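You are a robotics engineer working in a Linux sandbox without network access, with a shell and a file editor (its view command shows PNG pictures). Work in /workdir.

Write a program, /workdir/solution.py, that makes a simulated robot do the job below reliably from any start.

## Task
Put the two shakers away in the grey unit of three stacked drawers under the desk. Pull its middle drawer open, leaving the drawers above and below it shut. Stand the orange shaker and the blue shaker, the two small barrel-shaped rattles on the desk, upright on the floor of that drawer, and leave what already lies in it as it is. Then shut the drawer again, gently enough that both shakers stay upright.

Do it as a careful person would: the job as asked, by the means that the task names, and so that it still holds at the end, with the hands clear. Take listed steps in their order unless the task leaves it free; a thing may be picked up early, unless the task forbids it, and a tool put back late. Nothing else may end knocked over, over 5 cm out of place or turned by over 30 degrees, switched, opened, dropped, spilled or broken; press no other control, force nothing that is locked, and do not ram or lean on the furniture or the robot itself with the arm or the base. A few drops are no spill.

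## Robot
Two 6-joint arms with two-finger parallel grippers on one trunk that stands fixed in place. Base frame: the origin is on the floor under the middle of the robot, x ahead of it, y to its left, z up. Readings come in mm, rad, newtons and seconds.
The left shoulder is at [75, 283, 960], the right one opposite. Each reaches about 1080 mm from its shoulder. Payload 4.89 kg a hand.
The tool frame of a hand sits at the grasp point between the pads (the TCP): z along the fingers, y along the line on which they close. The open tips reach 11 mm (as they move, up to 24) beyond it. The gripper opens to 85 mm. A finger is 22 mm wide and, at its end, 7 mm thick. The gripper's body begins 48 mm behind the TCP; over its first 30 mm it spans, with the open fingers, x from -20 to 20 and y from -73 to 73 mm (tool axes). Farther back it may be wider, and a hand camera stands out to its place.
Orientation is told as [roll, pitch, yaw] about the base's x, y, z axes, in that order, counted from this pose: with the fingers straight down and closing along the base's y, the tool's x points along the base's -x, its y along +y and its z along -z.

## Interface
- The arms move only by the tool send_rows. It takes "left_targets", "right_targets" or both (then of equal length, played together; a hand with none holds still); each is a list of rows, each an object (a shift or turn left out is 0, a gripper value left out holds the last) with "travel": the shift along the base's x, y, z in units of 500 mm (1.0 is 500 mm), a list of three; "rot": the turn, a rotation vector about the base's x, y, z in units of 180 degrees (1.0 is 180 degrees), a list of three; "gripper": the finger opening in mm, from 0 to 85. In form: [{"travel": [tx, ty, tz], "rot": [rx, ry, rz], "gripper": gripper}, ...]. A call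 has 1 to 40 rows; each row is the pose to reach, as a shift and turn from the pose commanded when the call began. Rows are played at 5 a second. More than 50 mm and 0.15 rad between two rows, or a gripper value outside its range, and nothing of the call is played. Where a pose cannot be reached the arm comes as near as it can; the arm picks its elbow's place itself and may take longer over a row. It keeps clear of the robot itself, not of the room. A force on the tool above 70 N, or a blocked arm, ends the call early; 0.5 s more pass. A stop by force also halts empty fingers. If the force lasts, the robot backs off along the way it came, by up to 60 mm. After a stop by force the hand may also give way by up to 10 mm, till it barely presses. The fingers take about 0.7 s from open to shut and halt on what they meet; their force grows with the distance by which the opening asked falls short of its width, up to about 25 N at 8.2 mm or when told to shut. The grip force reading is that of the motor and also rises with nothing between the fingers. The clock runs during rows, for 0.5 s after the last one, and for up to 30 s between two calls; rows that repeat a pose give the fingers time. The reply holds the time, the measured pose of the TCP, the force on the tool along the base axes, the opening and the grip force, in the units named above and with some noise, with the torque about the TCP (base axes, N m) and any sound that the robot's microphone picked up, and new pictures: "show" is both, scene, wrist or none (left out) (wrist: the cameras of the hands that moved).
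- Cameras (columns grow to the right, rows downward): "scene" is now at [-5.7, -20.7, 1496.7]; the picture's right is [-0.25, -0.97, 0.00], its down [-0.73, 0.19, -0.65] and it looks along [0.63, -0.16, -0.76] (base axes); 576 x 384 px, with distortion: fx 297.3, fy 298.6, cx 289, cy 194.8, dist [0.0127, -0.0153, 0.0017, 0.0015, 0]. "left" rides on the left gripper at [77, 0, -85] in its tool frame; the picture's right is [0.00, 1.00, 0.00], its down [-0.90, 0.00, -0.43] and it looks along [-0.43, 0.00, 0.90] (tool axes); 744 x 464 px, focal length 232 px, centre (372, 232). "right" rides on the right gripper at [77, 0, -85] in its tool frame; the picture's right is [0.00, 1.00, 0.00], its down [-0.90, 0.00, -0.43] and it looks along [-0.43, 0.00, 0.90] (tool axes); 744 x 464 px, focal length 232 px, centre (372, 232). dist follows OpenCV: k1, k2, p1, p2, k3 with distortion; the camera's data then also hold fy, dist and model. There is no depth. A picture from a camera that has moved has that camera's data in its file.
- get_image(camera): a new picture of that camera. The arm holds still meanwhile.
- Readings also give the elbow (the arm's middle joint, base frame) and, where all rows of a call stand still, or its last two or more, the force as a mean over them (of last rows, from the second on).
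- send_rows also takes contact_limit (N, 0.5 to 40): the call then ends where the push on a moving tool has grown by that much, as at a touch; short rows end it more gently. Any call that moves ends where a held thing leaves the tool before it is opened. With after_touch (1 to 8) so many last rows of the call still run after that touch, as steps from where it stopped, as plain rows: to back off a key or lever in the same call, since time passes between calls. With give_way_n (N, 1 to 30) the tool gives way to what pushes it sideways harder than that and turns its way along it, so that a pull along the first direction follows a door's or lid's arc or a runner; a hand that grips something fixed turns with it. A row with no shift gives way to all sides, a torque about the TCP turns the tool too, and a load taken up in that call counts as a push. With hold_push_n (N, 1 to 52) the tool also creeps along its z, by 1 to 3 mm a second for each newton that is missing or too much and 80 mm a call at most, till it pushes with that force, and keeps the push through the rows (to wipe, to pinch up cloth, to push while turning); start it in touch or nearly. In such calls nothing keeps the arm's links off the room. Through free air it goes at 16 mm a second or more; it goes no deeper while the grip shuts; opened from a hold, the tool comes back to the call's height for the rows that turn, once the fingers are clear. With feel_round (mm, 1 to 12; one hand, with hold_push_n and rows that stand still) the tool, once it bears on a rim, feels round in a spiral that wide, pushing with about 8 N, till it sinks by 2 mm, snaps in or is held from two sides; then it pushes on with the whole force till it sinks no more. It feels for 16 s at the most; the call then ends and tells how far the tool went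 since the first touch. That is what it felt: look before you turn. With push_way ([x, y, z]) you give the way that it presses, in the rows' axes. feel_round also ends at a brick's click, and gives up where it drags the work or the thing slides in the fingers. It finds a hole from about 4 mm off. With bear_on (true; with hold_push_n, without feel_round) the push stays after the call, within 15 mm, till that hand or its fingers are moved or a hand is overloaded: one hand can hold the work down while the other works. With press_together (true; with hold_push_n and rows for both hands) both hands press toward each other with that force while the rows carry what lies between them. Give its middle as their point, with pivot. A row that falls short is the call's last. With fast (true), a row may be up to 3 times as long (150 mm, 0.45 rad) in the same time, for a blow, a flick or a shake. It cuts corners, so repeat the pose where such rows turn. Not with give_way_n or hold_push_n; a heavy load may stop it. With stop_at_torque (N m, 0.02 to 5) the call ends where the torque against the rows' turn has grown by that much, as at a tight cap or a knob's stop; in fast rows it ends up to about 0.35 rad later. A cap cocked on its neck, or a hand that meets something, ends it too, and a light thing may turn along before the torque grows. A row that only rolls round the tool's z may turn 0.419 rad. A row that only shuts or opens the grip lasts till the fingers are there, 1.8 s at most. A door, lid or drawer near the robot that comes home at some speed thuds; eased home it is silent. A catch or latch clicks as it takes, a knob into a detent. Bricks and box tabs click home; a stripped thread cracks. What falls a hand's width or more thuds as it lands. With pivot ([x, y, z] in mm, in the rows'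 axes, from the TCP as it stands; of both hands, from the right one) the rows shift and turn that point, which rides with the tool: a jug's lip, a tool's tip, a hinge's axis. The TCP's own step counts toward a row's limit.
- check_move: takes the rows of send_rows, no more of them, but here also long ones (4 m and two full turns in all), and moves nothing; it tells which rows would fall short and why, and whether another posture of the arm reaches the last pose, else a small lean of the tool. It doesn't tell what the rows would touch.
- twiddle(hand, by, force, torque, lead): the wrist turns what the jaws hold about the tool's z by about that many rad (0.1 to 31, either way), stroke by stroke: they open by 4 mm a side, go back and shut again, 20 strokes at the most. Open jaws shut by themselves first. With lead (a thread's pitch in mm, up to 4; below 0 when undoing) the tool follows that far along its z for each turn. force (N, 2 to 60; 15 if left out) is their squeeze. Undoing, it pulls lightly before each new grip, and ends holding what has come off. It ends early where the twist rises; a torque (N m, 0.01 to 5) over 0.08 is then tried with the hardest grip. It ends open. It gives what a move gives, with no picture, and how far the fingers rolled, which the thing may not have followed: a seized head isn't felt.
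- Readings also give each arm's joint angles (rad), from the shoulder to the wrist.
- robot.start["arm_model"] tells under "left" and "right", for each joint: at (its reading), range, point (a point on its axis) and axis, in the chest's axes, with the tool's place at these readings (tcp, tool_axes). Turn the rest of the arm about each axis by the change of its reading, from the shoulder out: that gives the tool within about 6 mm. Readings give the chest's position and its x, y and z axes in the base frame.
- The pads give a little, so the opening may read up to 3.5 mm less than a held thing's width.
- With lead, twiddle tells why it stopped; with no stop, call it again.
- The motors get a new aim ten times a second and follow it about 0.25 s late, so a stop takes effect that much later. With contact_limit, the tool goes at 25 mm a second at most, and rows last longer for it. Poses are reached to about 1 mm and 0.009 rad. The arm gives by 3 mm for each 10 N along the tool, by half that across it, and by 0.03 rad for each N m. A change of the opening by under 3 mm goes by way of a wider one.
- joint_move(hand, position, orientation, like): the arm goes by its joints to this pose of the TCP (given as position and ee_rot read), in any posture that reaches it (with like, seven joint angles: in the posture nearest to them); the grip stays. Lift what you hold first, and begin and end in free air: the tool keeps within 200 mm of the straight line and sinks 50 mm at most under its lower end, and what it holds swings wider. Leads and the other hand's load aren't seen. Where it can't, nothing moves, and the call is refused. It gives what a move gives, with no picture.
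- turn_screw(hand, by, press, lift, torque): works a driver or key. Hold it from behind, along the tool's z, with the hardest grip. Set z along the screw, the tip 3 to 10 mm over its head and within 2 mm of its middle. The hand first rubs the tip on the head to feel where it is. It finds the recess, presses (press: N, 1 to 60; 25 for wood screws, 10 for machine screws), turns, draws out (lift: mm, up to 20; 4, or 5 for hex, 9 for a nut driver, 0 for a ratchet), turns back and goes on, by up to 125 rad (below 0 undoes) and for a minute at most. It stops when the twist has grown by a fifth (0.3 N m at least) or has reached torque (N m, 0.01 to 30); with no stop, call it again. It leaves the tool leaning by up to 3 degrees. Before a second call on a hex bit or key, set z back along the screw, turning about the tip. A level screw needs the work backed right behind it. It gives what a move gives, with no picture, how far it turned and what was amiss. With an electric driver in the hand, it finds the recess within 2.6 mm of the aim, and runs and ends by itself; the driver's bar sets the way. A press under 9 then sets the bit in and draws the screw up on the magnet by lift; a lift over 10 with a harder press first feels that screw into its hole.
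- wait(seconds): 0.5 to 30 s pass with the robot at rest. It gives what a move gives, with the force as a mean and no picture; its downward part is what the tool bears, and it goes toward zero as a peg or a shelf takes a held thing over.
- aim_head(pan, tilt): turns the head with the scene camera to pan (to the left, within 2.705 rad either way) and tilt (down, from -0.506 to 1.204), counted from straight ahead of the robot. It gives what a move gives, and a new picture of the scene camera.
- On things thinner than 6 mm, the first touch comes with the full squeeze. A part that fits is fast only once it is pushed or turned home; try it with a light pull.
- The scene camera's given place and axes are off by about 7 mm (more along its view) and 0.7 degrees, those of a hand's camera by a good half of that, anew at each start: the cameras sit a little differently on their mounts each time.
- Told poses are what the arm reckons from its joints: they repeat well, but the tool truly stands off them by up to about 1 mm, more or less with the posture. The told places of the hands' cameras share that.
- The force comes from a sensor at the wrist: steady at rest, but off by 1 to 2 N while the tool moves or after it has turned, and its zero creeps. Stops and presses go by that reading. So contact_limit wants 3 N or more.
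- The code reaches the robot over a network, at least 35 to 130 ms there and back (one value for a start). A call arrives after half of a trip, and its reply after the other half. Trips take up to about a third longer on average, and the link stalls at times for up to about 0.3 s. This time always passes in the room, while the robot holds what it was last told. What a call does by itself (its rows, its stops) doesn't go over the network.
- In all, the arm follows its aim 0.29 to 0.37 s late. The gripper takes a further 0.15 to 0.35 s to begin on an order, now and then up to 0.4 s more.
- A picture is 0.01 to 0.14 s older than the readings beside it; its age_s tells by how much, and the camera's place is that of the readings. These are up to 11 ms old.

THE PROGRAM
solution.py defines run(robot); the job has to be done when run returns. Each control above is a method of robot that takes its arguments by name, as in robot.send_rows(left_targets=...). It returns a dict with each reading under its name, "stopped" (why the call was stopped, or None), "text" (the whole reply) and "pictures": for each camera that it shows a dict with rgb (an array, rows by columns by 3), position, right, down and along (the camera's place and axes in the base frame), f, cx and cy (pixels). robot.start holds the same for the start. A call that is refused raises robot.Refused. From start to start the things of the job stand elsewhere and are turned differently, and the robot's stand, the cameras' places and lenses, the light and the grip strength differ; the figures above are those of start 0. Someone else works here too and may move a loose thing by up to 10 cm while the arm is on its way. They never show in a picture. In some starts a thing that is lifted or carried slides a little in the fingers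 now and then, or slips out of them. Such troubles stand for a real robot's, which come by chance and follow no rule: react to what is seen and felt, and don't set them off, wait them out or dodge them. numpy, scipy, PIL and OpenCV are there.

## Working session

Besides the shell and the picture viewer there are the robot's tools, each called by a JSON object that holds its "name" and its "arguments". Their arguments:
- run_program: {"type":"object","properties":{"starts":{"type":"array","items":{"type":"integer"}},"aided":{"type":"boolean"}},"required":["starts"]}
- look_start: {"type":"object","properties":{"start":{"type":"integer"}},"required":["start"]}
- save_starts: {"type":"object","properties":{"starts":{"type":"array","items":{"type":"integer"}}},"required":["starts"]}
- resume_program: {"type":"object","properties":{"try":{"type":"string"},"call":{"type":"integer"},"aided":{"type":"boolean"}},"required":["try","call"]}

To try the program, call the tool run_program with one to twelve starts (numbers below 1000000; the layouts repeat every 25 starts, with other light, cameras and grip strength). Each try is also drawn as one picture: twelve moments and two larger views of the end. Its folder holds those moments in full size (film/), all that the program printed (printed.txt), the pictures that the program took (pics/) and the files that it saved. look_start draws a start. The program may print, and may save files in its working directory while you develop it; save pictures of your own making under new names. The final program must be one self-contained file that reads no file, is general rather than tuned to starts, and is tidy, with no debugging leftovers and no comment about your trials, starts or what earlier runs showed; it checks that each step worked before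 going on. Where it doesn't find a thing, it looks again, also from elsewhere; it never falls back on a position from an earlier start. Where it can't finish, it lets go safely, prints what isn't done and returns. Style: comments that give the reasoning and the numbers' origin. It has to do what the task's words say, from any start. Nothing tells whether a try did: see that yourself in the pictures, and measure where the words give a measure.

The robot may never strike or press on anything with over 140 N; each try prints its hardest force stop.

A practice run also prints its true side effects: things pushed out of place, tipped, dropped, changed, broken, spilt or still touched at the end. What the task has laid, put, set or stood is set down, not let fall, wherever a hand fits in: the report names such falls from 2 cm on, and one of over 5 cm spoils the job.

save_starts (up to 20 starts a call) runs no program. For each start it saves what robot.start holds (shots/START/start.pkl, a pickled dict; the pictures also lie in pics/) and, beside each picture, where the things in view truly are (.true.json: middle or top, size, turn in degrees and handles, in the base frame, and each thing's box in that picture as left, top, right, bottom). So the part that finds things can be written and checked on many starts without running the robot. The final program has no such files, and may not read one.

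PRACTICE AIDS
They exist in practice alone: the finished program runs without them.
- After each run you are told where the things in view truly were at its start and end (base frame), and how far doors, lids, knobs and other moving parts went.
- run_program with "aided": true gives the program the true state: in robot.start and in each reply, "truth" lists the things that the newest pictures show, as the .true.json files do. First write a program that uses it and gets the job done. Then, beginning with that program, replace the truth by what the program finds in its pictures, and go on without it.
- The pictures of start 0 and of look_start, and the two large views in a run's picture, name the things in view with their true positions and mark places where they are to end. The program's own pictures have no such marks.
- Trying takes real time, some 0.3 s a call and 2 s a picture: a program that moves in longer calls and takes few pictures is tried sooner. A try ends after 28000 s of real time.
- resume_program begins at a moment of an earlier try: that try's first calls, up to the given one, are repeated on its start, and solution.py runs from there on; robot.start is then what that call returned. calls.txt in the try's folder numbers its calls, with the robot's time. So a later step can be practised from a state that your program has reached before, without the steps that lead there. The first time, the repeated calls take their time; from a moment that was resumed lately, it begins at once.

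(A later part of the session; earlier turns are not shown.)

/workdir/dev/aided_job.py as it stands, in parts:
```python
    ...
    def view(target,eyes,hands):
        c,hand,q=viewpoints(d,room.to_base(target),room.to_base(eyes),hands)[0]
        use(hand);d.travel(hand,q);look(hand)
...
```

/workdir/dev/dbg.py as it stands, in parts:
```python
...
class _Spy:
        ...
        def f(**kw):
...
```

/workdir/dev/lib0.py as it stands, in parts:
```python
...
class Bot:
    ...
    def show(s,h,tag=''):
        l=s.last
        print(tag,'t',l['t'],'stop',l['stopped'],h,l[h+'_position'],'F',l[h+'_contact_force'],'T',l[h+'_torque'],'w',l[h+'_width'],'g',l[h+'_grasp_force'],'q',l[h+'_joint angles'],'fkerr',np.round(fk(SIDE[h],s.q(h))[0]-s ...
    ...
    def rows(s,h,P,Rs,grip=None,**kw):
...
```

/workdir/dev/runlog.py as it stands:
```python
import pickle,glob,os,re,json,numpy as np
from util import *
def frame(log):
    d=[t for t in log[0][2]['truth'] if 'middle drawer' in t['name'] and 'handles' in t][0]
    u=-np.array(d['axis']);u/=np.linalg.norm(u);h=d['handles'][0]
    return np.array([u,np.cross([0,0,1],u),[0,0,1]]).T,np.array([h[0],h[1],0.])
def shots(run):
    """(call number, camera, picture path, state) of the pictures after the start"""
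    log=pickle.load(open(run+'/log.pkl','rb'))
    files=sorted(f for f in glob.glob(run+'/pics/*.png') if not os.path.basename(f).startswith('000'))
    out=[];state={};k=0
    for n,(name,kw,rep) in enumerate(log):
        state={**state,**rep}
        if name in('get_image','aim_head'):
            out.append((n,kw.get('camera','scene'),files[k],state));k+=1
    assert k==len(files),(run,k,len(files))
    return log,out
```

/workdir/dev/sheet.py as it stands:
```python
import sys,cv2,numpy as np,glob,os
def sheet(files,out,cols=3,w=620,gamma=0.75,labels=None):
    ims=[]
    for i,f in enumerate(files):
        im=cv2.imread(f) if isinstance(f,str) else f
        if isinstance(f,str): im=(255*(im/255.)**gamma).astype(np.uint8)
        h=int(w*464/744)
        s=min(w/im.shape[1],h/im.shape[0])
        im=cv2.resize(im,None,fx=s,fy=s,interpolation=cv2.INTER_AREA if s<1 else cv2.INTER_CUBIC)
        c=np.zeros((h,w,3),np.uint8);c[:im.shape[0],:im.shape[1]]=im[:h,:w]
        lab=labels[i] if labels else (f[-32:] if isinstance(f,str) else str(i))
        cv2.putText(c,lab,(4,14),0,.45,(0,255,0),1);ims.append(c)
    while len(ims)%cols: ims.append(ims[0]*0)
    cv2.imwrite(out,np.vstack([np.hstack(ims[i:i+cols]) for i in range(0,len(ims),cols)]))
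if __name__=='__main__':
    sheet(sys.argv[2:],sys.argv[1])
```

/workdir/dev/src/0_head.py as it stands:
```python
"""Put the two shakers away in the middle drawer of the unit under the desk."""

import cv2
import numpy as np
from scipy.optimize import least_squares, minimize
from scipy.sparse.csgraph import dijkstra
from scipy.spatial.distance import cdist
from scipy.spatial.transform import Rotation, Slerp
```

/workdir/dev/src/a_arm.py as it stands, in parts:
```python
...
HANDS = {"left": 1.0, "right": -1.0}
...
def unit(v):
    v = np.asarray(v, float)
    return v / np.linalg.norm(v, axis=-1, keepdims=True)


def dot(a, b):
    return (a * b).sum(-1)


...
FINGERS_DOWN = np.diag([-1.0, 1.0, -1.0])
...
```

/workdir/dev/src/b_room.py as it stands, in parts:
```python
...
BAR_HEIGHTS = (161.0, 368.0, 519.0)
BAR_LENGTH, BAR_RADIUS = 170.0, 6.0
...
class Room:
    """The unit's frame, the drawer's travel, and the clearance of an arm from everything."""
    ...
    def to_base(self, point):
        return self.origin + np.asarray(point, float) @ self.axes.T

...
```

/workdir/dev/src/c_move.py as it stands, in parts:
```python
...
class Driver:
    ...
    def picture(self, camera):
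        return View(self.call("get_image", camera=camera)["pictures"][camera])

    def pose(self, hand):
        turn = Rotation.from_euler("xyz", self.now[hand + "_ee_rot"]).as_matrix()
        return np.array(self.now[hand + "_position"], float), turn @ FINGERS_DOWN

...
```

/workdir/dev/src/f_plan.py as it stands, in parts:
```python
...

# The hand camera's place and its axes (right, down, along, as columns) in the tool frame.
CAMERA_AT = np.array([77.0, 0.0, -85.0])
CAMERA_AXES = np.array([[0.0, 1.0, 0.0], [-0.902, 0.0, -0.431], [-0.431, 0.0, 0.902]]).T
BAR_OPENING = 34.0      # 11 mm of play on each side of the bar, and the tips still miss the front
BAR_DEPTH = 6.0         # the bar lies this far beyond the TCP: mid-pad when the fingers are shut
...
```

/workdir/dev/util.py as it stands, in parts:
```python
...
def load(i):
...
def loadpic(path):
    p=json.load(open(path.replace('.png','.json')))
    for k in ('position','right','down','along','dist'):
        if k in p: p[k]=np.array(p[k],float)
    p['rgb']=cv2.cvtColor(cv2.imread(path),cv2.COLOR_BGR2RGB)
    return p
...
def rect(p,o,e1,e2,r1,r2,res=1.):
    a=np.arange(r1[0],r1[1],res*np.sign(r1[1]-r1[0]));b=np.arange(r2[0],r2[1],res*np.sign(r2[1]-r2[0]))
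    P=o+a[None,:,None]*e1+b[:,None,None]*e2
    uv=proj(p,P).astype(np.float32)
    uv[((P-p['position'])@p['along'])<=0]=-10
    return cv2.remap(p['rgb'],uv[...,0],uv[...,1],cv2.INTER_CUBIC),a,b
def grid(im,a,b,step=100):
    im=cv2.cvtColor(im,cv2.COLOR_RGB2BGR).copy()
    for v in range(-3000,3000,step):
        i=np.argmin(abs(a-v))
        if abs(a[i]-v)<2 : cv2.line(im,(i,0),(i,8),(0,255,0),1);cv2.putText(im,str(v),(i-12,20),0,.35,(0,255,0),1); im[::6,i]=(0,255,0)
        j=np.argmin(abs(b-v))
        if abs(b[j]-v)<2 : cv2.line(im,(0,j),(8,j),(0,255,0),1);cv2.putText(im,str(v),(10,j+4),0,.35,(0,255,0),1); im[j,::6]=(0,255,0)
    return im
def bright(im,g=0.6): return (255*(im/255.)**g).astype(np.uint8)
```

View /workdir/view/a.png

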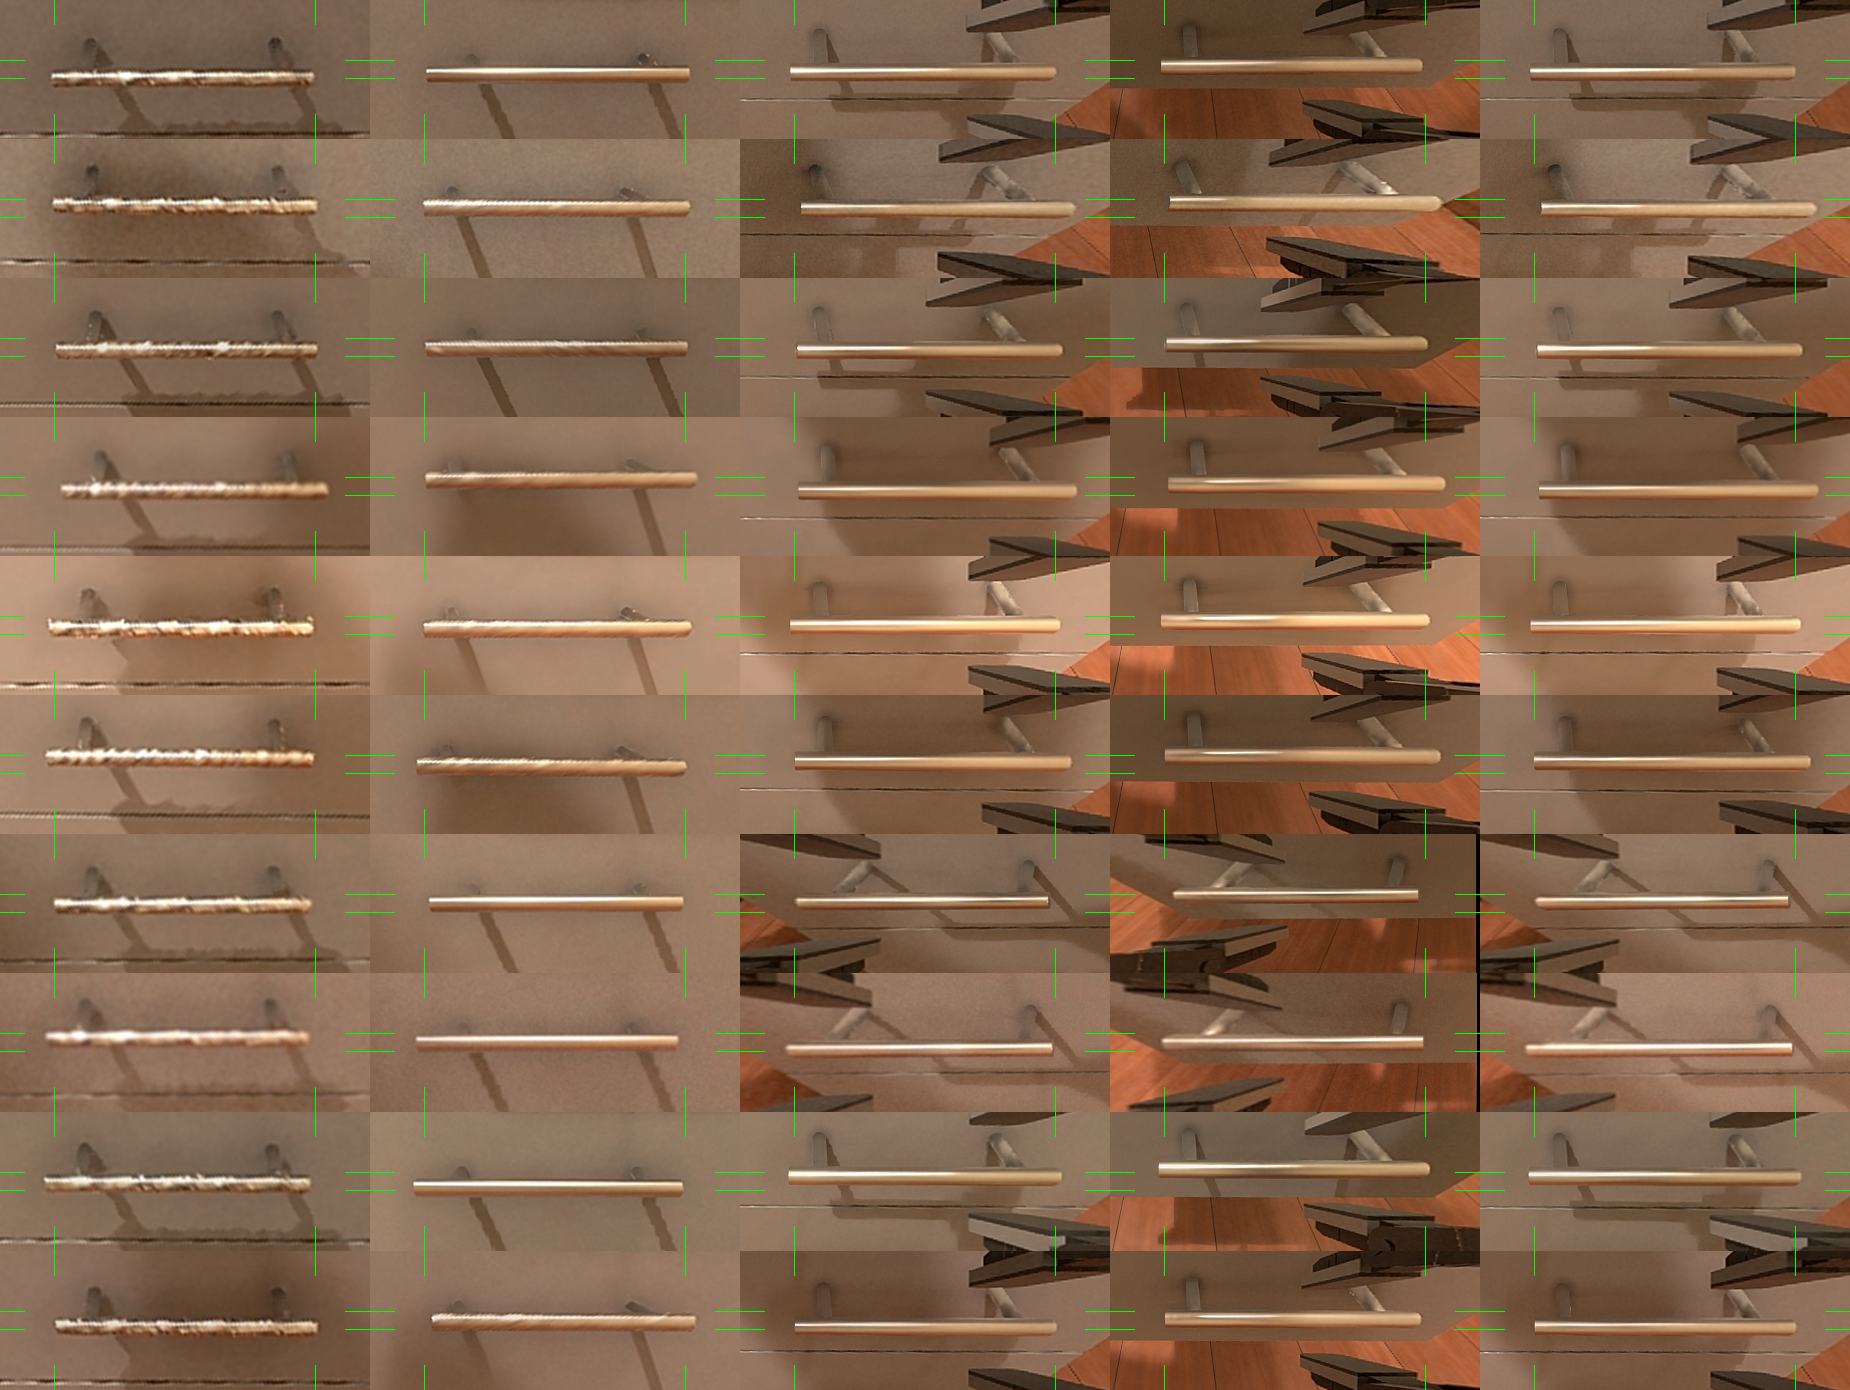

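```bash
cd /workdir/dev && python3 - <<'EOF'
from util import *
ims=[]
CA=np.array([77.,0,-85]);CX=np.array([[0.0, 1.0, 0.0], [-0.902, 0.0, -0.431], [-0.431, 0.0, 0.902]])
def pj(P):
    q=(np.array(P,float)-CA)@CX.T;return q[...,:2]/q[...,2:]*232+[372,232]
for i,h in [(0,'left'),(0,'right'),(3,'left'),(5,'right'),(7,'left'),(9,'right')]:
    p=loadpic(f'../shots/{i}/pics/000_{h}.png');print(p['f'],p['cx'],p['cy'],p.get('dist'),p.get('fy'))
    im=cv2.cvtColor(bright(p['rgb'],0.6),cv2.COLOR_RGB2BGR)
    im=cv2.resize(im[250:464,190:554],None,fx=2.6,fy=2.6,interpolation=cv2.INTER_CUBIC)
    for x in(-11,11):
      for y in(-49.6,-42.6,42.6,49.6):
        for z in (11,-26.5):
            u=(pj([x,y,z])-[190,250]+.5)*2.6-.5;cv2.circle(im,tuple(int(round(c)) for c in u),2,(0,255,0),-1)
    ims.append(im)
cv2.imwrite('../view/a.png',np.vstack([np.hstack(ims[i:i+2]) for i in (0,2,4)]))
EOF
```

```text
231.6 372.0 232.0 None None
231.6 372.0 232.0 None None
231.6 372.0 232.0 None None
231.6 372.0 232.0 None None
231.6 372.0 232.0 None None
231.6 372.0 232.0 None None
```

View /workdir/view/a.png

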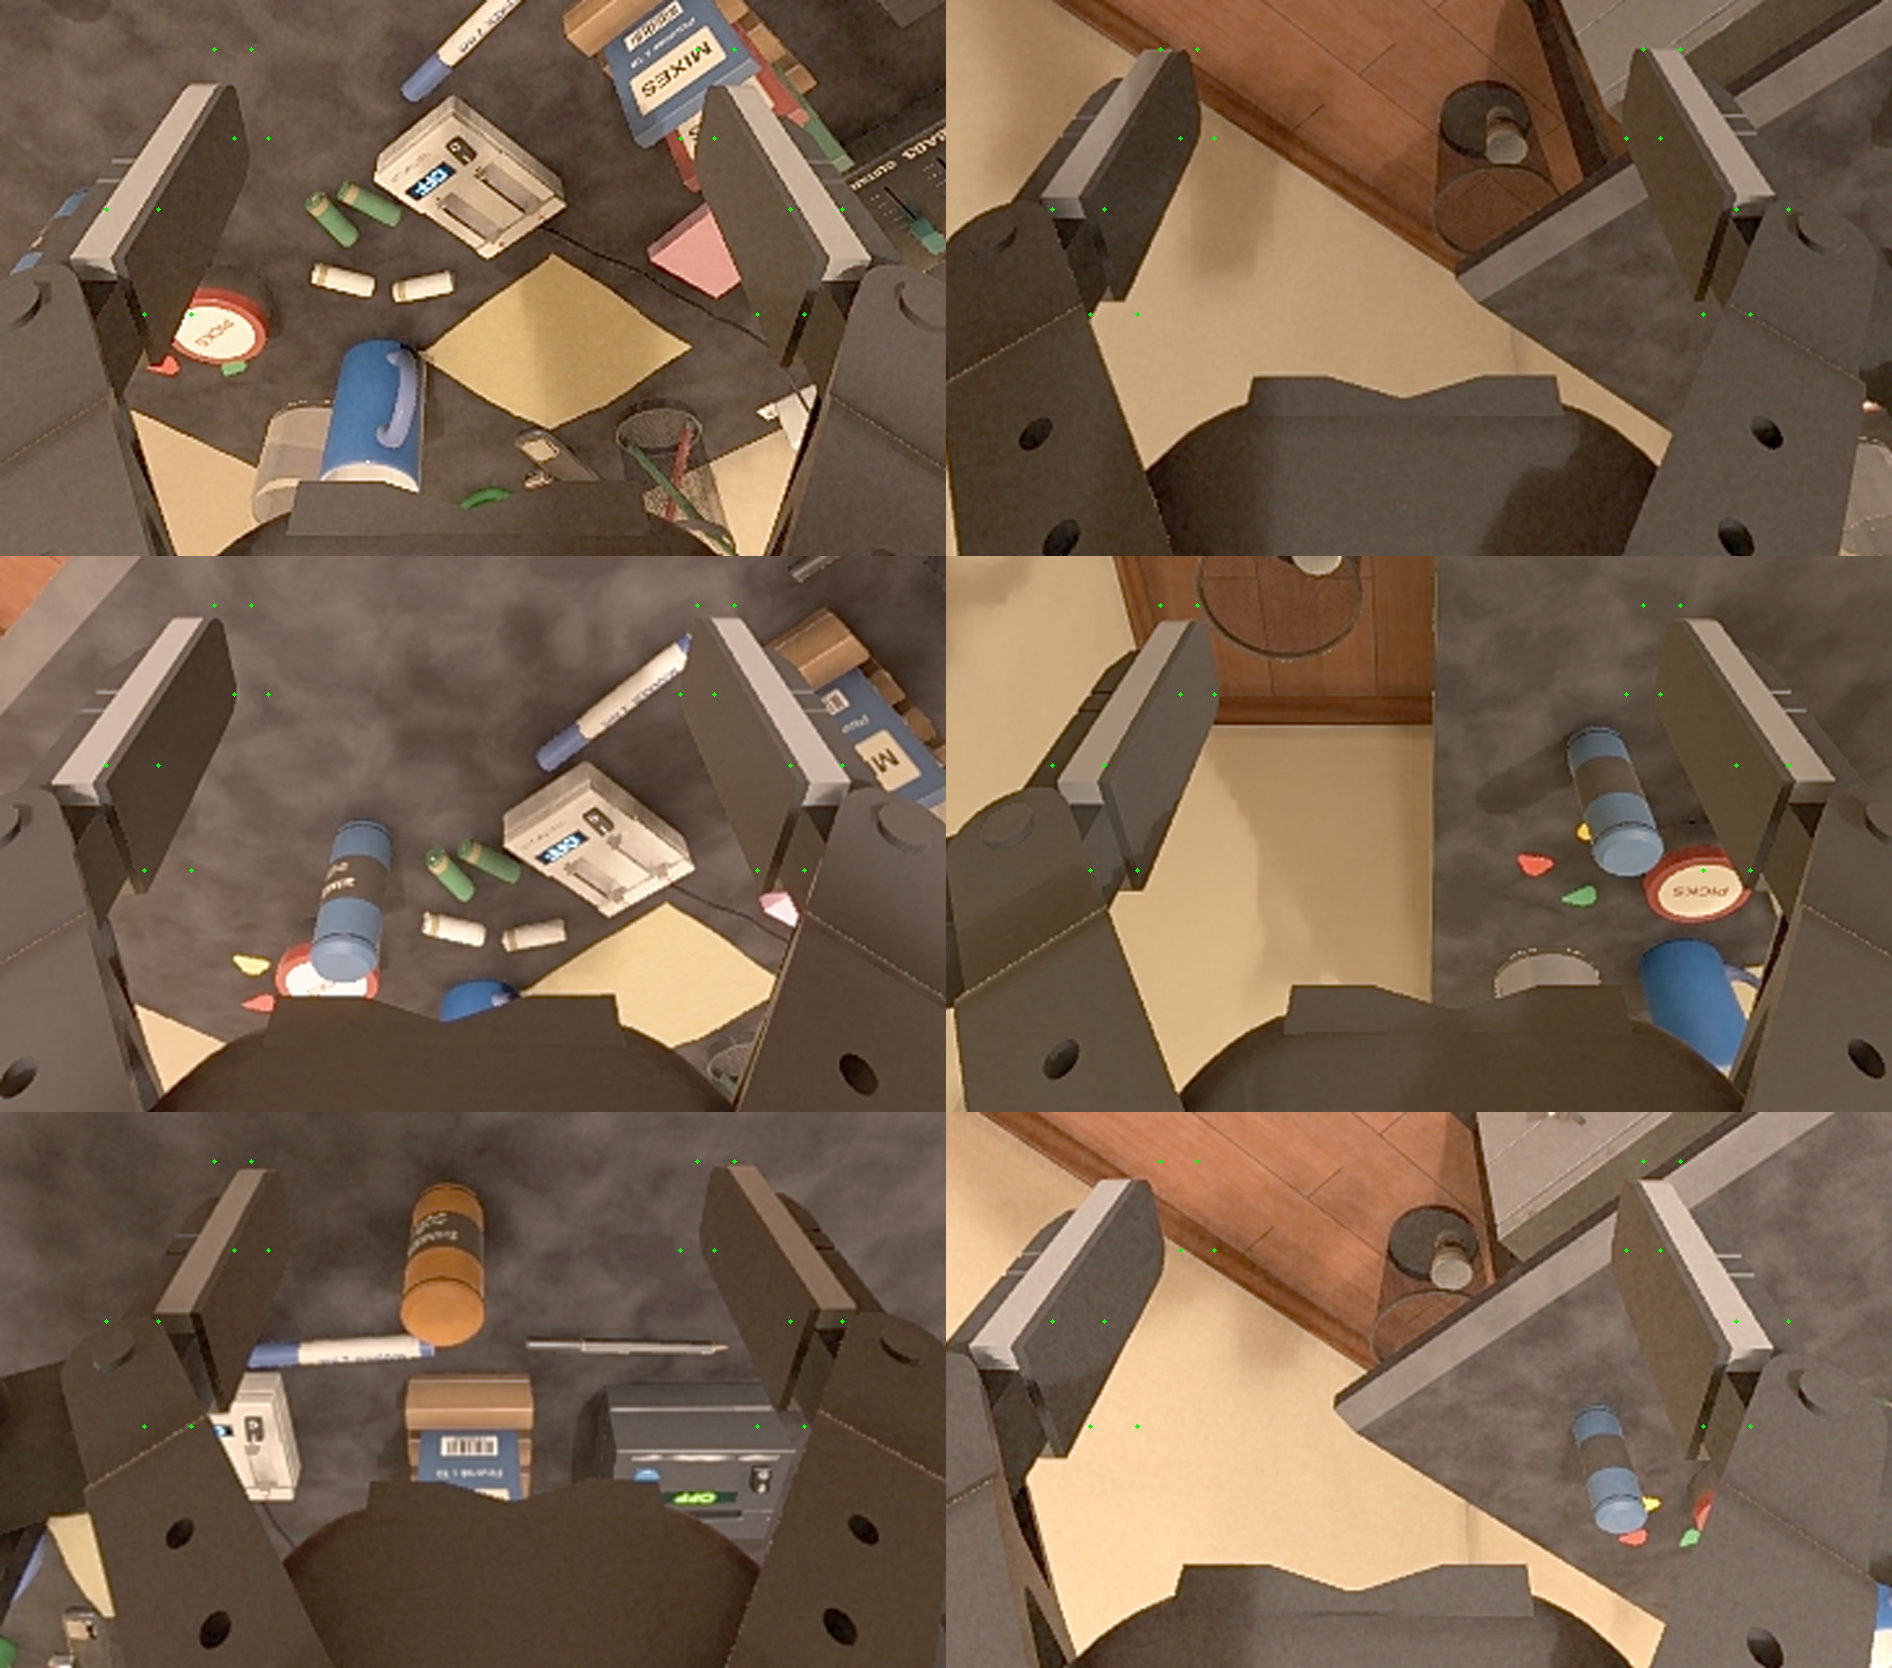

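```bash
cd /workdir/dev && sed -i 's/^from scipy.optimize import least_squares, minimize$/from scipy.ndimage import map_coordinates/' src/0_head.py && cat > src/d_view.py <<'EOF'

# ---------------------------------------------------------------- pictures

# The hand camera's place and its axes (right, down, along, as columns) in the tool frame.
CAMERA_AT = np.array([77.0, 0.0, -85.0])
CAMERA_AXES = np.array([[0.0, 1.0, 0.0], [-0.902, 0.0, -0.431], [-0.431, 0.0, 0.902]]).T


def lattice(*ranges):
    """All combinations of the values, as rows."""
    return np.stack(np.meshgrid(*ranges, indexing="ij"), -1).reshape(-1, len(ranges))


def climb(score, start, steps, rounds, width=1):
    """(score, parameters) at the nearest peak: a grid search that halves its steps."""
    offsets = lattice(*[np.arange(-width, width + 1)] * len(steps)) * steps
    best = np.array(start, float)
    for _ in range(rounds):
        for _ in range(6):
            scores = score(best + offsets)
            step = offsets[np.argmax(scores)]
            best += step
            if not step.any():
                break
        offsets = offsets / 2
    return scores.max(), best


class View:
    """A picture with its camera's geometry; shift corrects its place, in the camera's axes."""

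    def __init__(self, picture, shift=(0.0, 0.0, 0.0)):
        self.axes = np.array([picture["right"], picture["down"], picture["along"]], float).T
        self.position = np.array(picture["position"], float) + self.axes @ shift
        self.focal = np.array([picture["f"], picture.get("fy", picture["f"])])
        self.centre = np.array([picture["cx"], picture["cy"]])
        self.dist = picture.get("dist")
        # In logarithms a change of light adds the same everywhere; the 8 tames dark grain.
        self.log = np.log(cv2.GaussianBlur(picture["rgb"].astype(np.float32), (0, 0), 0.7) + 8)
        self.light = self.log.mean(-1)

    def project(self, points):
        """Pixels (column, row) of points in the base frame; far outside for those behind."""
        local = (points - self.position) @ self.axes
        xy = local[..., :2] / np.maximum(local[..., 2:], 1.0)
        if self.dist is not None:
            k1, k2, p1, p2, k3 = self.dist
            r = np.minimum(dot(xy, xy), 3.0)[..., None]
            xy = xy * (1 + r * (k1 + r * (k2 + r * k3)) + 2 * (xy @ [p2, p1])[..., None]) + r * [p2, p1]
        return np.where(local[..., 2:] > 1.0, xy * self.focal + self.centre, -1e4)

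    def sample(self, image, points, outside=0.0):
        """The values of a one-channel image of this view where the points show."""
        pixels = self.project(points)
        return map_coordinates(image, [pixels[..., 1], pixels[..., 0]], order=1, cval=outside)

    def pixel_size(self, point):
        """The mm that one pixel spans at this point."""
        return max(50.0, (point - self.position) @ self.axes[:, 2]) / self.focal[0]


def camera_shift(view, position, axes, opening):
    """(contrast, shift): how far a hand camera sits from its told place, in its own axes.

    Each fingertip shows the camera a pale flank of known size. Fitting the two flanks takes
    out the mount's error of several mm, which is most of the error near the fingers."""
    y, z = opening / 2 + np.array(FLANK[0]), np.array(FLANK[1])
    along, across = np.linspace(*z, 10)[1:-1], np.linspace(*y, 5)[1:-1]
    edge = np.vstack([lattice([11], y[:1], along), lattice([11], y[1:], along),
                      lattice([11], across, z[:1]), lattice([11], across, z[1:])])
    inward = np.repeat([[0, 1, 0], [0, -1, 0], [0, 0, 1], [0, 0, -1]], [8, 8, 3, 3], 0)
    edge, inward = (np.vstack([a, a * [1, -1, 1]]) @ axes.T for a in (edge, inward))

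    def contrast(shifts, reach):
        points = position + edge - (shifts @ view.axes.T)[:, None]
        step = view.sample(view.light, points + reach * inward) - view.sample(view.light, points - reach * inward)
        # The inner edge borders the dark pad. The others may border anything, even white.
        step = np.where(np.arange(len(edge)) % 22 < 8, step, 0.7 * np.abs(step))
        return np.clip(step, -0.3, 0.3).mean(1) / 0.3

    shifts = lattice(*[np.arange(-10, 10.1, 1.0)] * 3)
    start = shifts[np.argmax(contrast(shifts, 1.0))]
    return climb(lambda shifts: contrast(shifts, 0.7), start, [0.5, 0.5, 0.5], 2)

FLANK = (1.3, 7.3), (-28.0, 10.0)
EOF
cat > lib.py <<'EOF'
import os,sys,time
from util import *
from runlog import *
from sheet import sheet
_src=''.join(open(f'/workdir/dev/src/{f}').read() for f in sorted(os.listdir('/workdir/dev/src')) if f.endswith('.py'))
def note(*a):
    if a!=(None,): print('   #',*a)
exec(compile(_src,'SRC','exec'))
np.set_printoptions(precision=2,suppress=True,linewidth=200)
def pose_of(st,h):
    return np.array(st[h+'_position'],float),Rotation.from_euler('xyz',st[h+'_ee_rot']).as_matrix()@FINGERS_DOWN
EOF
python3 - <<'EOF'
import re
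s=open('src/f_plan.py').read()
s=s.replace('''# The hand camera's place and its axes (right, down, along, as columns) in the tool frame.
CAMERA_AT = np.array([77.0, 0.0, -85.0])
CAMERA_AXES = np.array([[0.0, 1.0, 0.0], [-0.902, 0.0, -0.431], [-0.431, 0.0, 0.902]]).T
''','')
open('src/f_plan.py','w').write(s)
EOF
cat > t_cal.py <<'EOF'
from lib import *
res=[];acc=[]
for i in range(32):
    s=load(i)
    for h in HANDS:
        p=s['pictures'][h];v=View(p);pos,A=pose_of(s,h)
        c,sh=camera_shift(v,pos,A,s[h+'_width']);res.append([c,*sh])
        p2=dict(p);p2['position']=p['position']+v.axes@sh
        for k in('right','down','along'):p2[k]=np.array(p2[k])
        im,a,b=rect(p2,pos+11*A[:,0],A[:,1],A[:,2],(-70,70),(25,-45),0.2);acc.append(im)
        if i==0: print((v.position-pos)@A, A.T@v.axes)
res=np.array(res);print(res.T);print(res.mean(0),res.std(0))
im=np.mean(acc,0);cv2.imwrite('../view/a.png',cv2.resize(grid(bright(im,.6),a,b,10),None,fx=2.4,fy=2.4))
EOF
python3 t_cal.py
```

```text
[ 77.35   0.44 -85.33] [[ 0.   -0.9  -0.43]
 [ 1.    0.   -0.  ]
 [ 0.   -0.43  0.9 ]]
[ 76.6   0.1 -85.5] [[-0.   -0.9  -0.43]
 [ 1.    0.   -0.  ]
 [ 0.   -0.43  0.9 ]]
[[  0.91   0.89   0.93   0.94   0.9    0.88   0.95   0.9    0.79   0.95   0.93   0.95   0.92   0.89   0.88   0.96   0.92   0.91   0.94   0.91   0.92   0.86   0.92   0.92   0.91   0.85   0.91   0.9
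    0.92   0.96   0.92   0.91   0.94   0.93   0.94   0.89   0.94   0.88   0.93   0.84   0.95   0.92   0.88   0.88   0.89   0.92   0.95   0.93   0.93   0.85   0.93   0.86   0.94   0.91   0.95   0.92
    0.93   0.89   0.89   0.95   0.86   0.94   0.92   0.89]
 [  0.     2.    -2.5    1.75  -0.75  -0.25   2.75  -3.5    0.5   -2.    -4.    -3.     1.    -2.75  -4.5    0.75   0.    -1.25   3.5    6.5    0.5    5.75   0.     1.    -2.25   1.25   3.25   1.5
    0.     0.     3.     1.25   7.5    2.75  -3.     2.     2.5    3.75  -0.75  -3.25  -1.5   -1.75   0.    -0.5   -1.25  -0.25  -3.     1.75   2.     0.75  -0.75   0.75  -4.25  -0.25   6.5   -1.5
   -3.75  -3.     0.25   1.     4.25  -1.5   -5.25   1.  ]
 [ -3.75   1.5   -1.25  -4.     1.    -5.25   0.     0.5    1.75  -1.25   1.    -0.75  -3.    -1.5   -2.     2.    -1.75  -0.5   -0.25  -0.5    0.75   4.25  -2.75  -1.    -1.5    1.5    2.25  -3.25
   -0.25   0.5   -4.25   0.5    0.     1.     2.5   -1.    -5.5   -0.5    0.5    2.    -2.5   -1.5   -0.5   -3.     4.75   5.5   -0.5    0.75  -1.5   -0.25   4.5    1.75  -1.75  -0.5    0.    -4.75
   -3.    -1.25  -0.75  -2.75   2.25   0.25  -0.75  -0.75]
 [  8.25  -0.5    3.5    0.5   -0.25   6.     8.25  -2.    -3.     2.25   6.25   6.5    8.25  -4.25  -2.25   0.5    3.75  -4.    -1.75   6.75   6.    -4.75   4.75   6.25  -2.     3.75  -3.75  -3.75
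   -0.75  -7.    -9.5   -6.75   2.5    5.5    0.     4.     6.5   -4.25   3.75  -2.25   5.5    3.5    0.25  -2.     2.5   -3.25   0.5  -10.5    1.75  -1.75  -4.75  -8.75  -2.75   5.75   8.5   -1.75
   -3.75   1.5    3.25   4.     2.5   -2.    -3.75   1.25]]
[ 0.91  0.17 -0.45  0.57] [0.03 2.74 2.29 4.64]
```

View /workdir/view/a.png

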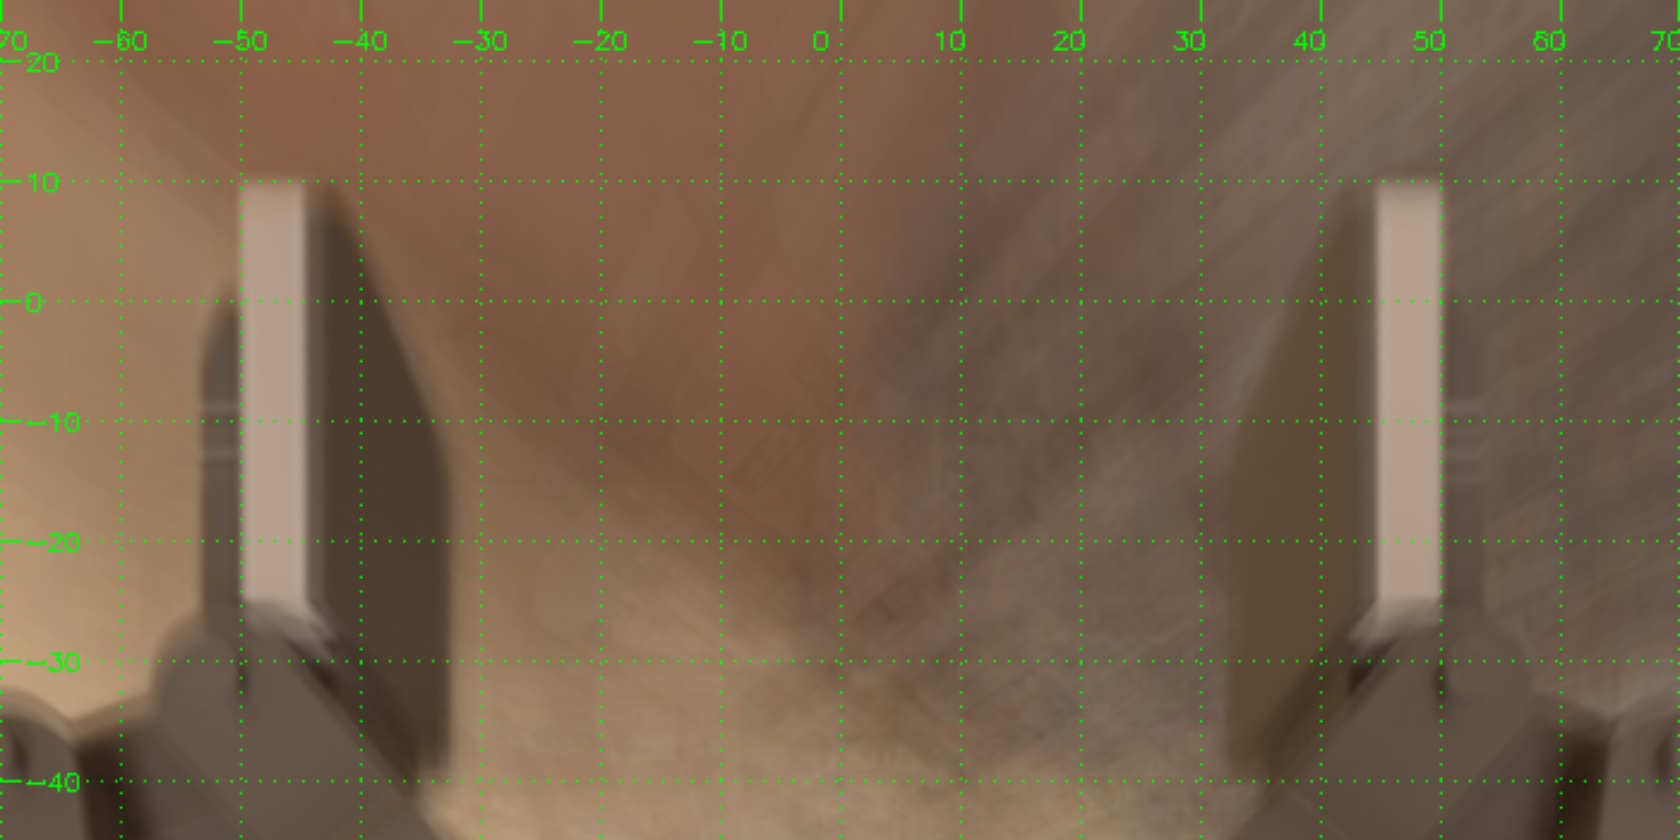

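```bash
cd /workdir/dev && python3 - <<'EOF'
s=open('src/d_view.py').read()
s=s.replace('''
FLANK = (1.3, 7.3), (-28.0, 10.0)
''','')
s=s.replace('''    y, z = opening / 2 + np.array(FLANK[0]), np.array(FLANK[1])
''','''    y, z = np.array([44.5, 50.0]), np.array([-26.0, 10.0])      # with the fingers wide open
''').replace('def camera_shift(view, position, axes, opening):','def camera_shift(view, position, axes):')
s=s.replace('''lattice(*[np.arange(-10, 10.1, 1.0)] * 3)''','''lattice(np.arange(-10.0, 11), np.arange(-10.0, 11), np.arange(-15.0, 16, 1.5))''')
s+='''

# ---------------------------------------------------------------- seeing the drawer unit

def ridges(view, near):
    """0 to 1: how much brighter than their surroundings things as thin as a bar are."""
    size = 2 * int(1.5 + 1.6 * BAR_RADIUS / view.pixel_size(near)) + 1
    disc = cv2.getStructuringElement(cv2.MORPH_ELLIPSE, (size, size))
    return np.minimum(cv2.morphologyEx(view.light, cv2.MORPH_TOPHAT, disc) / 0.25, 1.0)


def bar_scores(view, ridge, poses, height, count=12):
    """For rows of (x, y, yaw): how well a bar there matches a bright ridge that ends with it."""
    middle = np.c_[poses[:, :2], np.full(len(poses), height)]
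    along = np.c_[-np.sin(poses[:, 2]), np.cos(poses[:, 2]), np.zeros(len(poses))]
    across = unit(np.cross(along, middle - view.position))
    pixel = view.pixel_size(middle.mean(0))

    def mean(lengths, widths):
        a, b = lattice(lengths, widths).T[:, :, None]
        return view.sample(ridge, middle[:, None] + a * along[:, None] + b * across[:, None]).mean(1)

    half, beside = BAR_LENGTH / 2, BAR_RADIUS + 1.5 * pixel
    lengths = np.linspace(pixel - half, half - pixel, count)
    beyond = np.outer([-1, 1], half + pixel + np.array([0, 6, 12])).ravel()
    inside = [0.0] if pixel > 3 else np.array([-0.7, 0, 0.7]) * BAR_RADIUS
    return mean(lengths, inside) - 0.7 * mean(lengths, [-beside, beside]) - 0.3 * mean(beyond, [0.0])


def find_unit(view, middle, reach, yaws):
    """(score, (x, y, yaw)) of three bars above each other, within reach of the point middle."""
    near = np.r_[middle[:2], BAR_HEIGHTS[1]]
    ridge, pixel = ridges(view, near), view.pixel_size(near)
    # Only where all three heights show a ridge is it worth trying the yaws.
    offsets = np.arange(-reach, reach, max(4.0, 1.4 * pixel))
    places = middle[:2] + lattice(offsets, offsets)
    wide = cv2.dilate(ridge, np.ones((3, 3), np.uint8))
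    hint = np.min([view.sample(wide, np.c_[places, np.full(len(places), z)]) for z in BAR_HEIGHTS], 0)
    places = places[np.argsort(-hint)[:600]]
    poses = np.c_[np.repeat(places, len(yaws), 0), np.tile(yaws, len(places))]

    def score(poses, count):
        each = np.array([bar_scores(view, ridge, poses, z, count) for z in BAR_HEIGHTS])
        return (each.mean(0) + each.min(0)) / 2

    starts = poses[np.argsort(-score(poses, 8))[:6]]
    return max((climb(lambda poses: score(poses, 30), start, [pixel, pixel, 0.03], 4) for start in starts),
               key=lambda found: found[0])


def find_bar(view, room, reach):
    """(score, u): how far the middle bar stands from where the room has it, seen from close."""
    middle = room.to_base([-room.pulled, 0, BAR_HEIGHTS[1]])
    shifts = np.arange(-reach, reach, 0.5)
    poses = np.c_[(middle + np.outer(shifts, room.inward))[:, :2], np.full(len(shifts), room.yaw)]
    scores = bar_scores(view, ridges(view, middle), poses, BAR_HEIGHTS[1], 30)
    # The peak is flat-topped, so its middle is surer than its highest point.
    weights = np.maximum(scores - 0.7 * scores.max(), 0) * (np.abs(shifts - shifts[np.argmax(scores)]) < 10)
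    return scores.max(), (weights @ shifts) / (weights.sum() + 1e-9)
'''
open('src/d_view.py','w').write(s)
EOF
cat > t_bar.py <<'EOF'
from lib import *
def err(pose,R,o): return np.r_[((np.r_[pose[:2],0]-o)@R)[:2],np.degrees(pose[2]-np.arctan2(R[1,0],R[0,0]))]
if 'scene' in sys.argv:
  for i in range(32):
    s=load(i);t=time.time();v=View(s['pictures']['scene'])
    c,p=find_unit(v,np.array([750.,0]),600,np.radians(np.arange(-80,81,4)))
    print(i,round(c,2),err(p,s['R'],s['o']),round(time.time()-t,1))
else:
  for run in sorted(glob.glob('../runs/006*')):
    log,sh=shots(run);R,o=frame(log);yaw=np.arctan2(R[1,0],R[0,0]);cal={}
    for h in HANDS:
        cal[h]=camera_shift(View(loadpic(f'{run}/pics/000_{h}.png')),*pose_of(log[0][2],h))[1]
    out=[]
    n,cam,f,st=sh[0];v=View(loadpic(f),cal[cam])
    c,p=find_unit(v,o+[20,-30,0],90,yaw+np.radians(np.arange(-11,13,2)));out+=[round(c,2),err(p,R,o)]
    out+=[camera_shift(View(loadpic(f)),*pose_of(st,cam))[1]-cal[cam]]
    room=Room(o[0],o[1],yaw)
    for k in(1,2,-1):
        n,cam,f,st=sh[k];out+=[np.array(find_bar(View(loadpic(f),cal[cam]),room,25))]
    print(run[-8:],*out)
EOF
python3 t_bar.py scene; python3 t_bar.py
```

```text
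0 0.86 [-8.39  3.61 -0.57] 0.5
1 0.94 [-12.06  10.16  -1.21] 0.5
2 0.92 [-6.63  3.14 -0.36] 0.5
3 0.87 [ 5.14 18.31  0.29] 0.5
4 0.9 [21.36  6.56  0.64] 0.5
5 0.91 [27.13 23.9   0.35] 0.5
6 0.89 [2.19 4.89 0.21] 0.5
7 0.86 [-8.03  2.1  -0.21] 0.5
8 0.88 [ 16.52 -10.68  -1.3 ] 0.5
9 0.92 [ 4.25  2.5  -0.36] 0.5
10 0.87 [ 6.4  18.5  -0.79] 0.5
11 0.77 [15.78 -4.21  1.28] 0.5
12 0.91 [ 1.72 -7.4   1.28] 0.4
13 0.92 [ 0.88 -6.27 -0.57] 0.4
14 0.93 [-17.47  -6.84   0.35] 0.4
15 0.77 [-8.11 -9.46 -1.43] 0.5
16 0.8 [15.37 -6.25  1.5 ] 0.4
17 0.87 [13.14 12.53 -1.08] 0.4
18 0.92 [ 25.2  -12.59  -0.22] 0.4
19 0.9 [0.24 5.66 1.5 ] 0.4
20 0.87 [16.22  2.07 -1.64] 0.5
21 0.89 [-12.31  -1.15  -1.64] 0.4
22 0.92 [-11.96   4.59  -0.79] 0.4
23 0.89 [-1.51  9.77 -0.01] 0.5
24 0.92 [-19.1    6.95  -1.43] 0.5
25 0.91 [-0.74  6.66 -1.  ] 0.5
26 0.93 [ 4.7  10.45 -1.35] 0.5
27 0.54 [ -3.88 -17.87   3.3 ] 0.5
28 0.92 [  4.46 -18.52  -0.22] 0.5
29 0.9 [11.06  7.24  0.99] 0.4
30 0.93 [-8.25  8.88  0.94] 0.4
31 0.92 [ 9.53  2.66 -1.  ] 0.4
6_start0 0.5 [-2.21  3.86  0.57] [-1.    0.25 -1.  ] [0.56 3.79] [0.55 2.37] [0.53 1.69]
_start11 0.52 [ 5.52  1.72 -0.64] [ 0.5   0.5  -0.75] [0.54 7.95] [0.49 2.57] [0.45 0.91]
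_start14 0.51 [1.59 0.82 0.29] [ 0.5 -0.5  0. ] [ 0.57 -5.76] [0.55 1.01] [0.57 0.92]
_start18 0.52 [-0.47 -1.11 -0.07] [ 0.   -0.5   0.75] [ 0.55 -2.75] [0.63 0.68] [0.62 1.21]
_start19 0.51 [ 2.52  0.01 -0.29] [-0.5  -0.25  0.25] [ 0.57 -3.92] [0.56 2.35] [0.57 2.25]
_start20 0.49 [ 9.43  5.97 -0.5 ] [-1.   -0.25 -1.5 ] [ 0.57 -5.46] [0.55 1.84] [0.55 1.05]
_start23 0.52 [2.72 4.24 0.85] [ 0.   -0.25 -1.  ] [ 0.56 11.62] [0.55 4.48] [0.51 4.64]
6_start3 0.57 [4.08 4.45 1.21] [-0.5   0.25 -1.25] [ 0.53 -0.27] [0.5  3.21] [0.5  3.58]
6_start5 0.52 [0.83 2.59 0.5 ] [-0.25 -0.25  0.5 ] [0.56 5.92] [0.56 0.8 ] [  0.72 -16.11]
6_start9 0.51 [ 1.57  0.25 -1.  ] [ 0.5   0.25 -1.25] [ 0.56 -8.82] [0.53 0.52] [0.54 1.21]
```

```bash
cd /workdir/dev && cat > t_bar2.py <<'EOF'
from lib import *
rows=[]
for run in sorted(glob.glob('../runs/006*')):
    log,sh=shots(run);R,o=frame(log);cal={}
    for h in HANDS:
        cal[h]=camera_shift(View(loadpic(f'{run}/pics/000_{h}.png')),*pose_of(log[0][2],h))[1]
    row=[]
    for k in (0,1,2,-1):
        n,cam,f,st=sh[k];p=loadpic(f);v=View(p,cal[cam]);p['position']=v.position
        c=o+[0,0,368]
        dv=c-p['position'];dv/=np.linalg.norm(dv);e2=np.cross(dv,R[:,1]);e2/=np.linalg.norm(e2)
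        if e2[2]>0:e2=-e2
        im,a,b=rect(p,c,-R[:,1],e2,(-105,105),(-30,30),0.45)
        im=cv2.cvtColor(bright(im,0.8),cv2.COLOR_RGB2BGR)
        for s in(-6,6):
            j=np.argmin(abs(b-s));im[j,:35]=(0,255,0);im[j,-35:]=(0,255,0)
        for s in(-85,85):
            j=np.argmin(abs(a-s));im[:45,j]=(0,255,0);im[-45:,j]=(0,255,0)
        row.append(im)
        if k==2:
            P=c+np.arange(-70,70,5)[:,None,None]*R[:,1]+np.arange(-12,12.1,1)[:,None]*e2
            pr=v.sample(v.light,P).mean(0);print(pr-pr[0])
    rows.append(np.hstack(row))
cv2.imwrite('../view/a.png',np.vstack(rows))
EOF
python3 t_bar2.py
```

```text
[ 0.   -0.01 -0.02 -0.02 -0.01  0.02  0.05  0.03  0.14  0.53  0.85  0.78  0.52  0.35  0.22 -0.04 -0.32 -0.27 -0.04  0.    0.    0.01  0.    0.   -0.  ]
[ 0.   -0.01 -0.02 -0.02 -0.03 -0.03 -0.02 -0.03 -0.01  0.25  0.56  0.64  0.52  0.41  0.32  0.15 -0.12 -0.26 -0.15 -0.04 -0.02 -0.02 -0.03 -0.03 -0.04]
[ 0.   -0.01 -0.02 -0.02 -0.03 -0.04 -0.04 -0.01  0.04  0.03  0.12  0.44  0.72  0.69  0.48  0.32  0.19 -0.06 -0.33 -0.31 -0.15 -0.11 -0.11 -0.11 -0.11]
[ 0.   -0.01 -0.01 -0.02 -0.02 -0.02  0.    0.09  0.16  0.29  0.6   0.92  0.97  0.82  0.73  0.64  0.43  0.15  0.04  0.07  0.09  0.09  0.1   0.11  0.12]
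[ 0.   -0.01 -0.02 -0.03 -0.03 -0.03  0.05  0.14  0.19  0.47  0.78  0.85  0.73  0.61  0.54  0.38  0.08 -0.07 -0.02  0.04  0.06  0.06  0.06  0.07  0.07]
[ 0.   -0.01 -0.01 -0.01 -0.02  0.    0.07  0.13  0.32  0.77  1.05  0.91  0.77  0.74  0.64  0.38  0.12  0.03  0.08  0.1   0.12  0.13  0.13  0.14  0.16]
[ 0.   -0.   -0.01 -0.02 -0.02 -0.02 -0.03 -0.    0.18  0.61  0.93  0.81  0.45  0.26  0.12 -0.15 -0.42 -0.32 -0.07 -0.01 -0.01 -0.   -0.   -0.01 -0.01]
[ 0.   -0.01 -0.02 -0.02 -0.02 -0.03 -0.05 -0.05  0.02  0.34  0.75  0.88  0.68  0.4   0.26  0.1  -0.16 -0.26 -0.11  0.    0.02  0.02  0.02  0.01 -0.01]
[ 0.   -0.01 -0.02 -0.03 -0.04 -0.05 -0.03 -0.   -0.01  0.15  0.56  0.8   0.72  0.49  0.32  0.17 -0.05 -0.21 -0.19 -0.03  0.01  0.   -0.   -0.01 -0.01]
[ 0.   -0.01 -0.02 -0.02 -0.03 -0.03 -0.01  0.08  0.11  0.2   0.56  0.92  0.9   0.7   0.62  0.56  0.38  0.13  0.    0.02  0.05  0.07  0.07  0.08  0.08]
```

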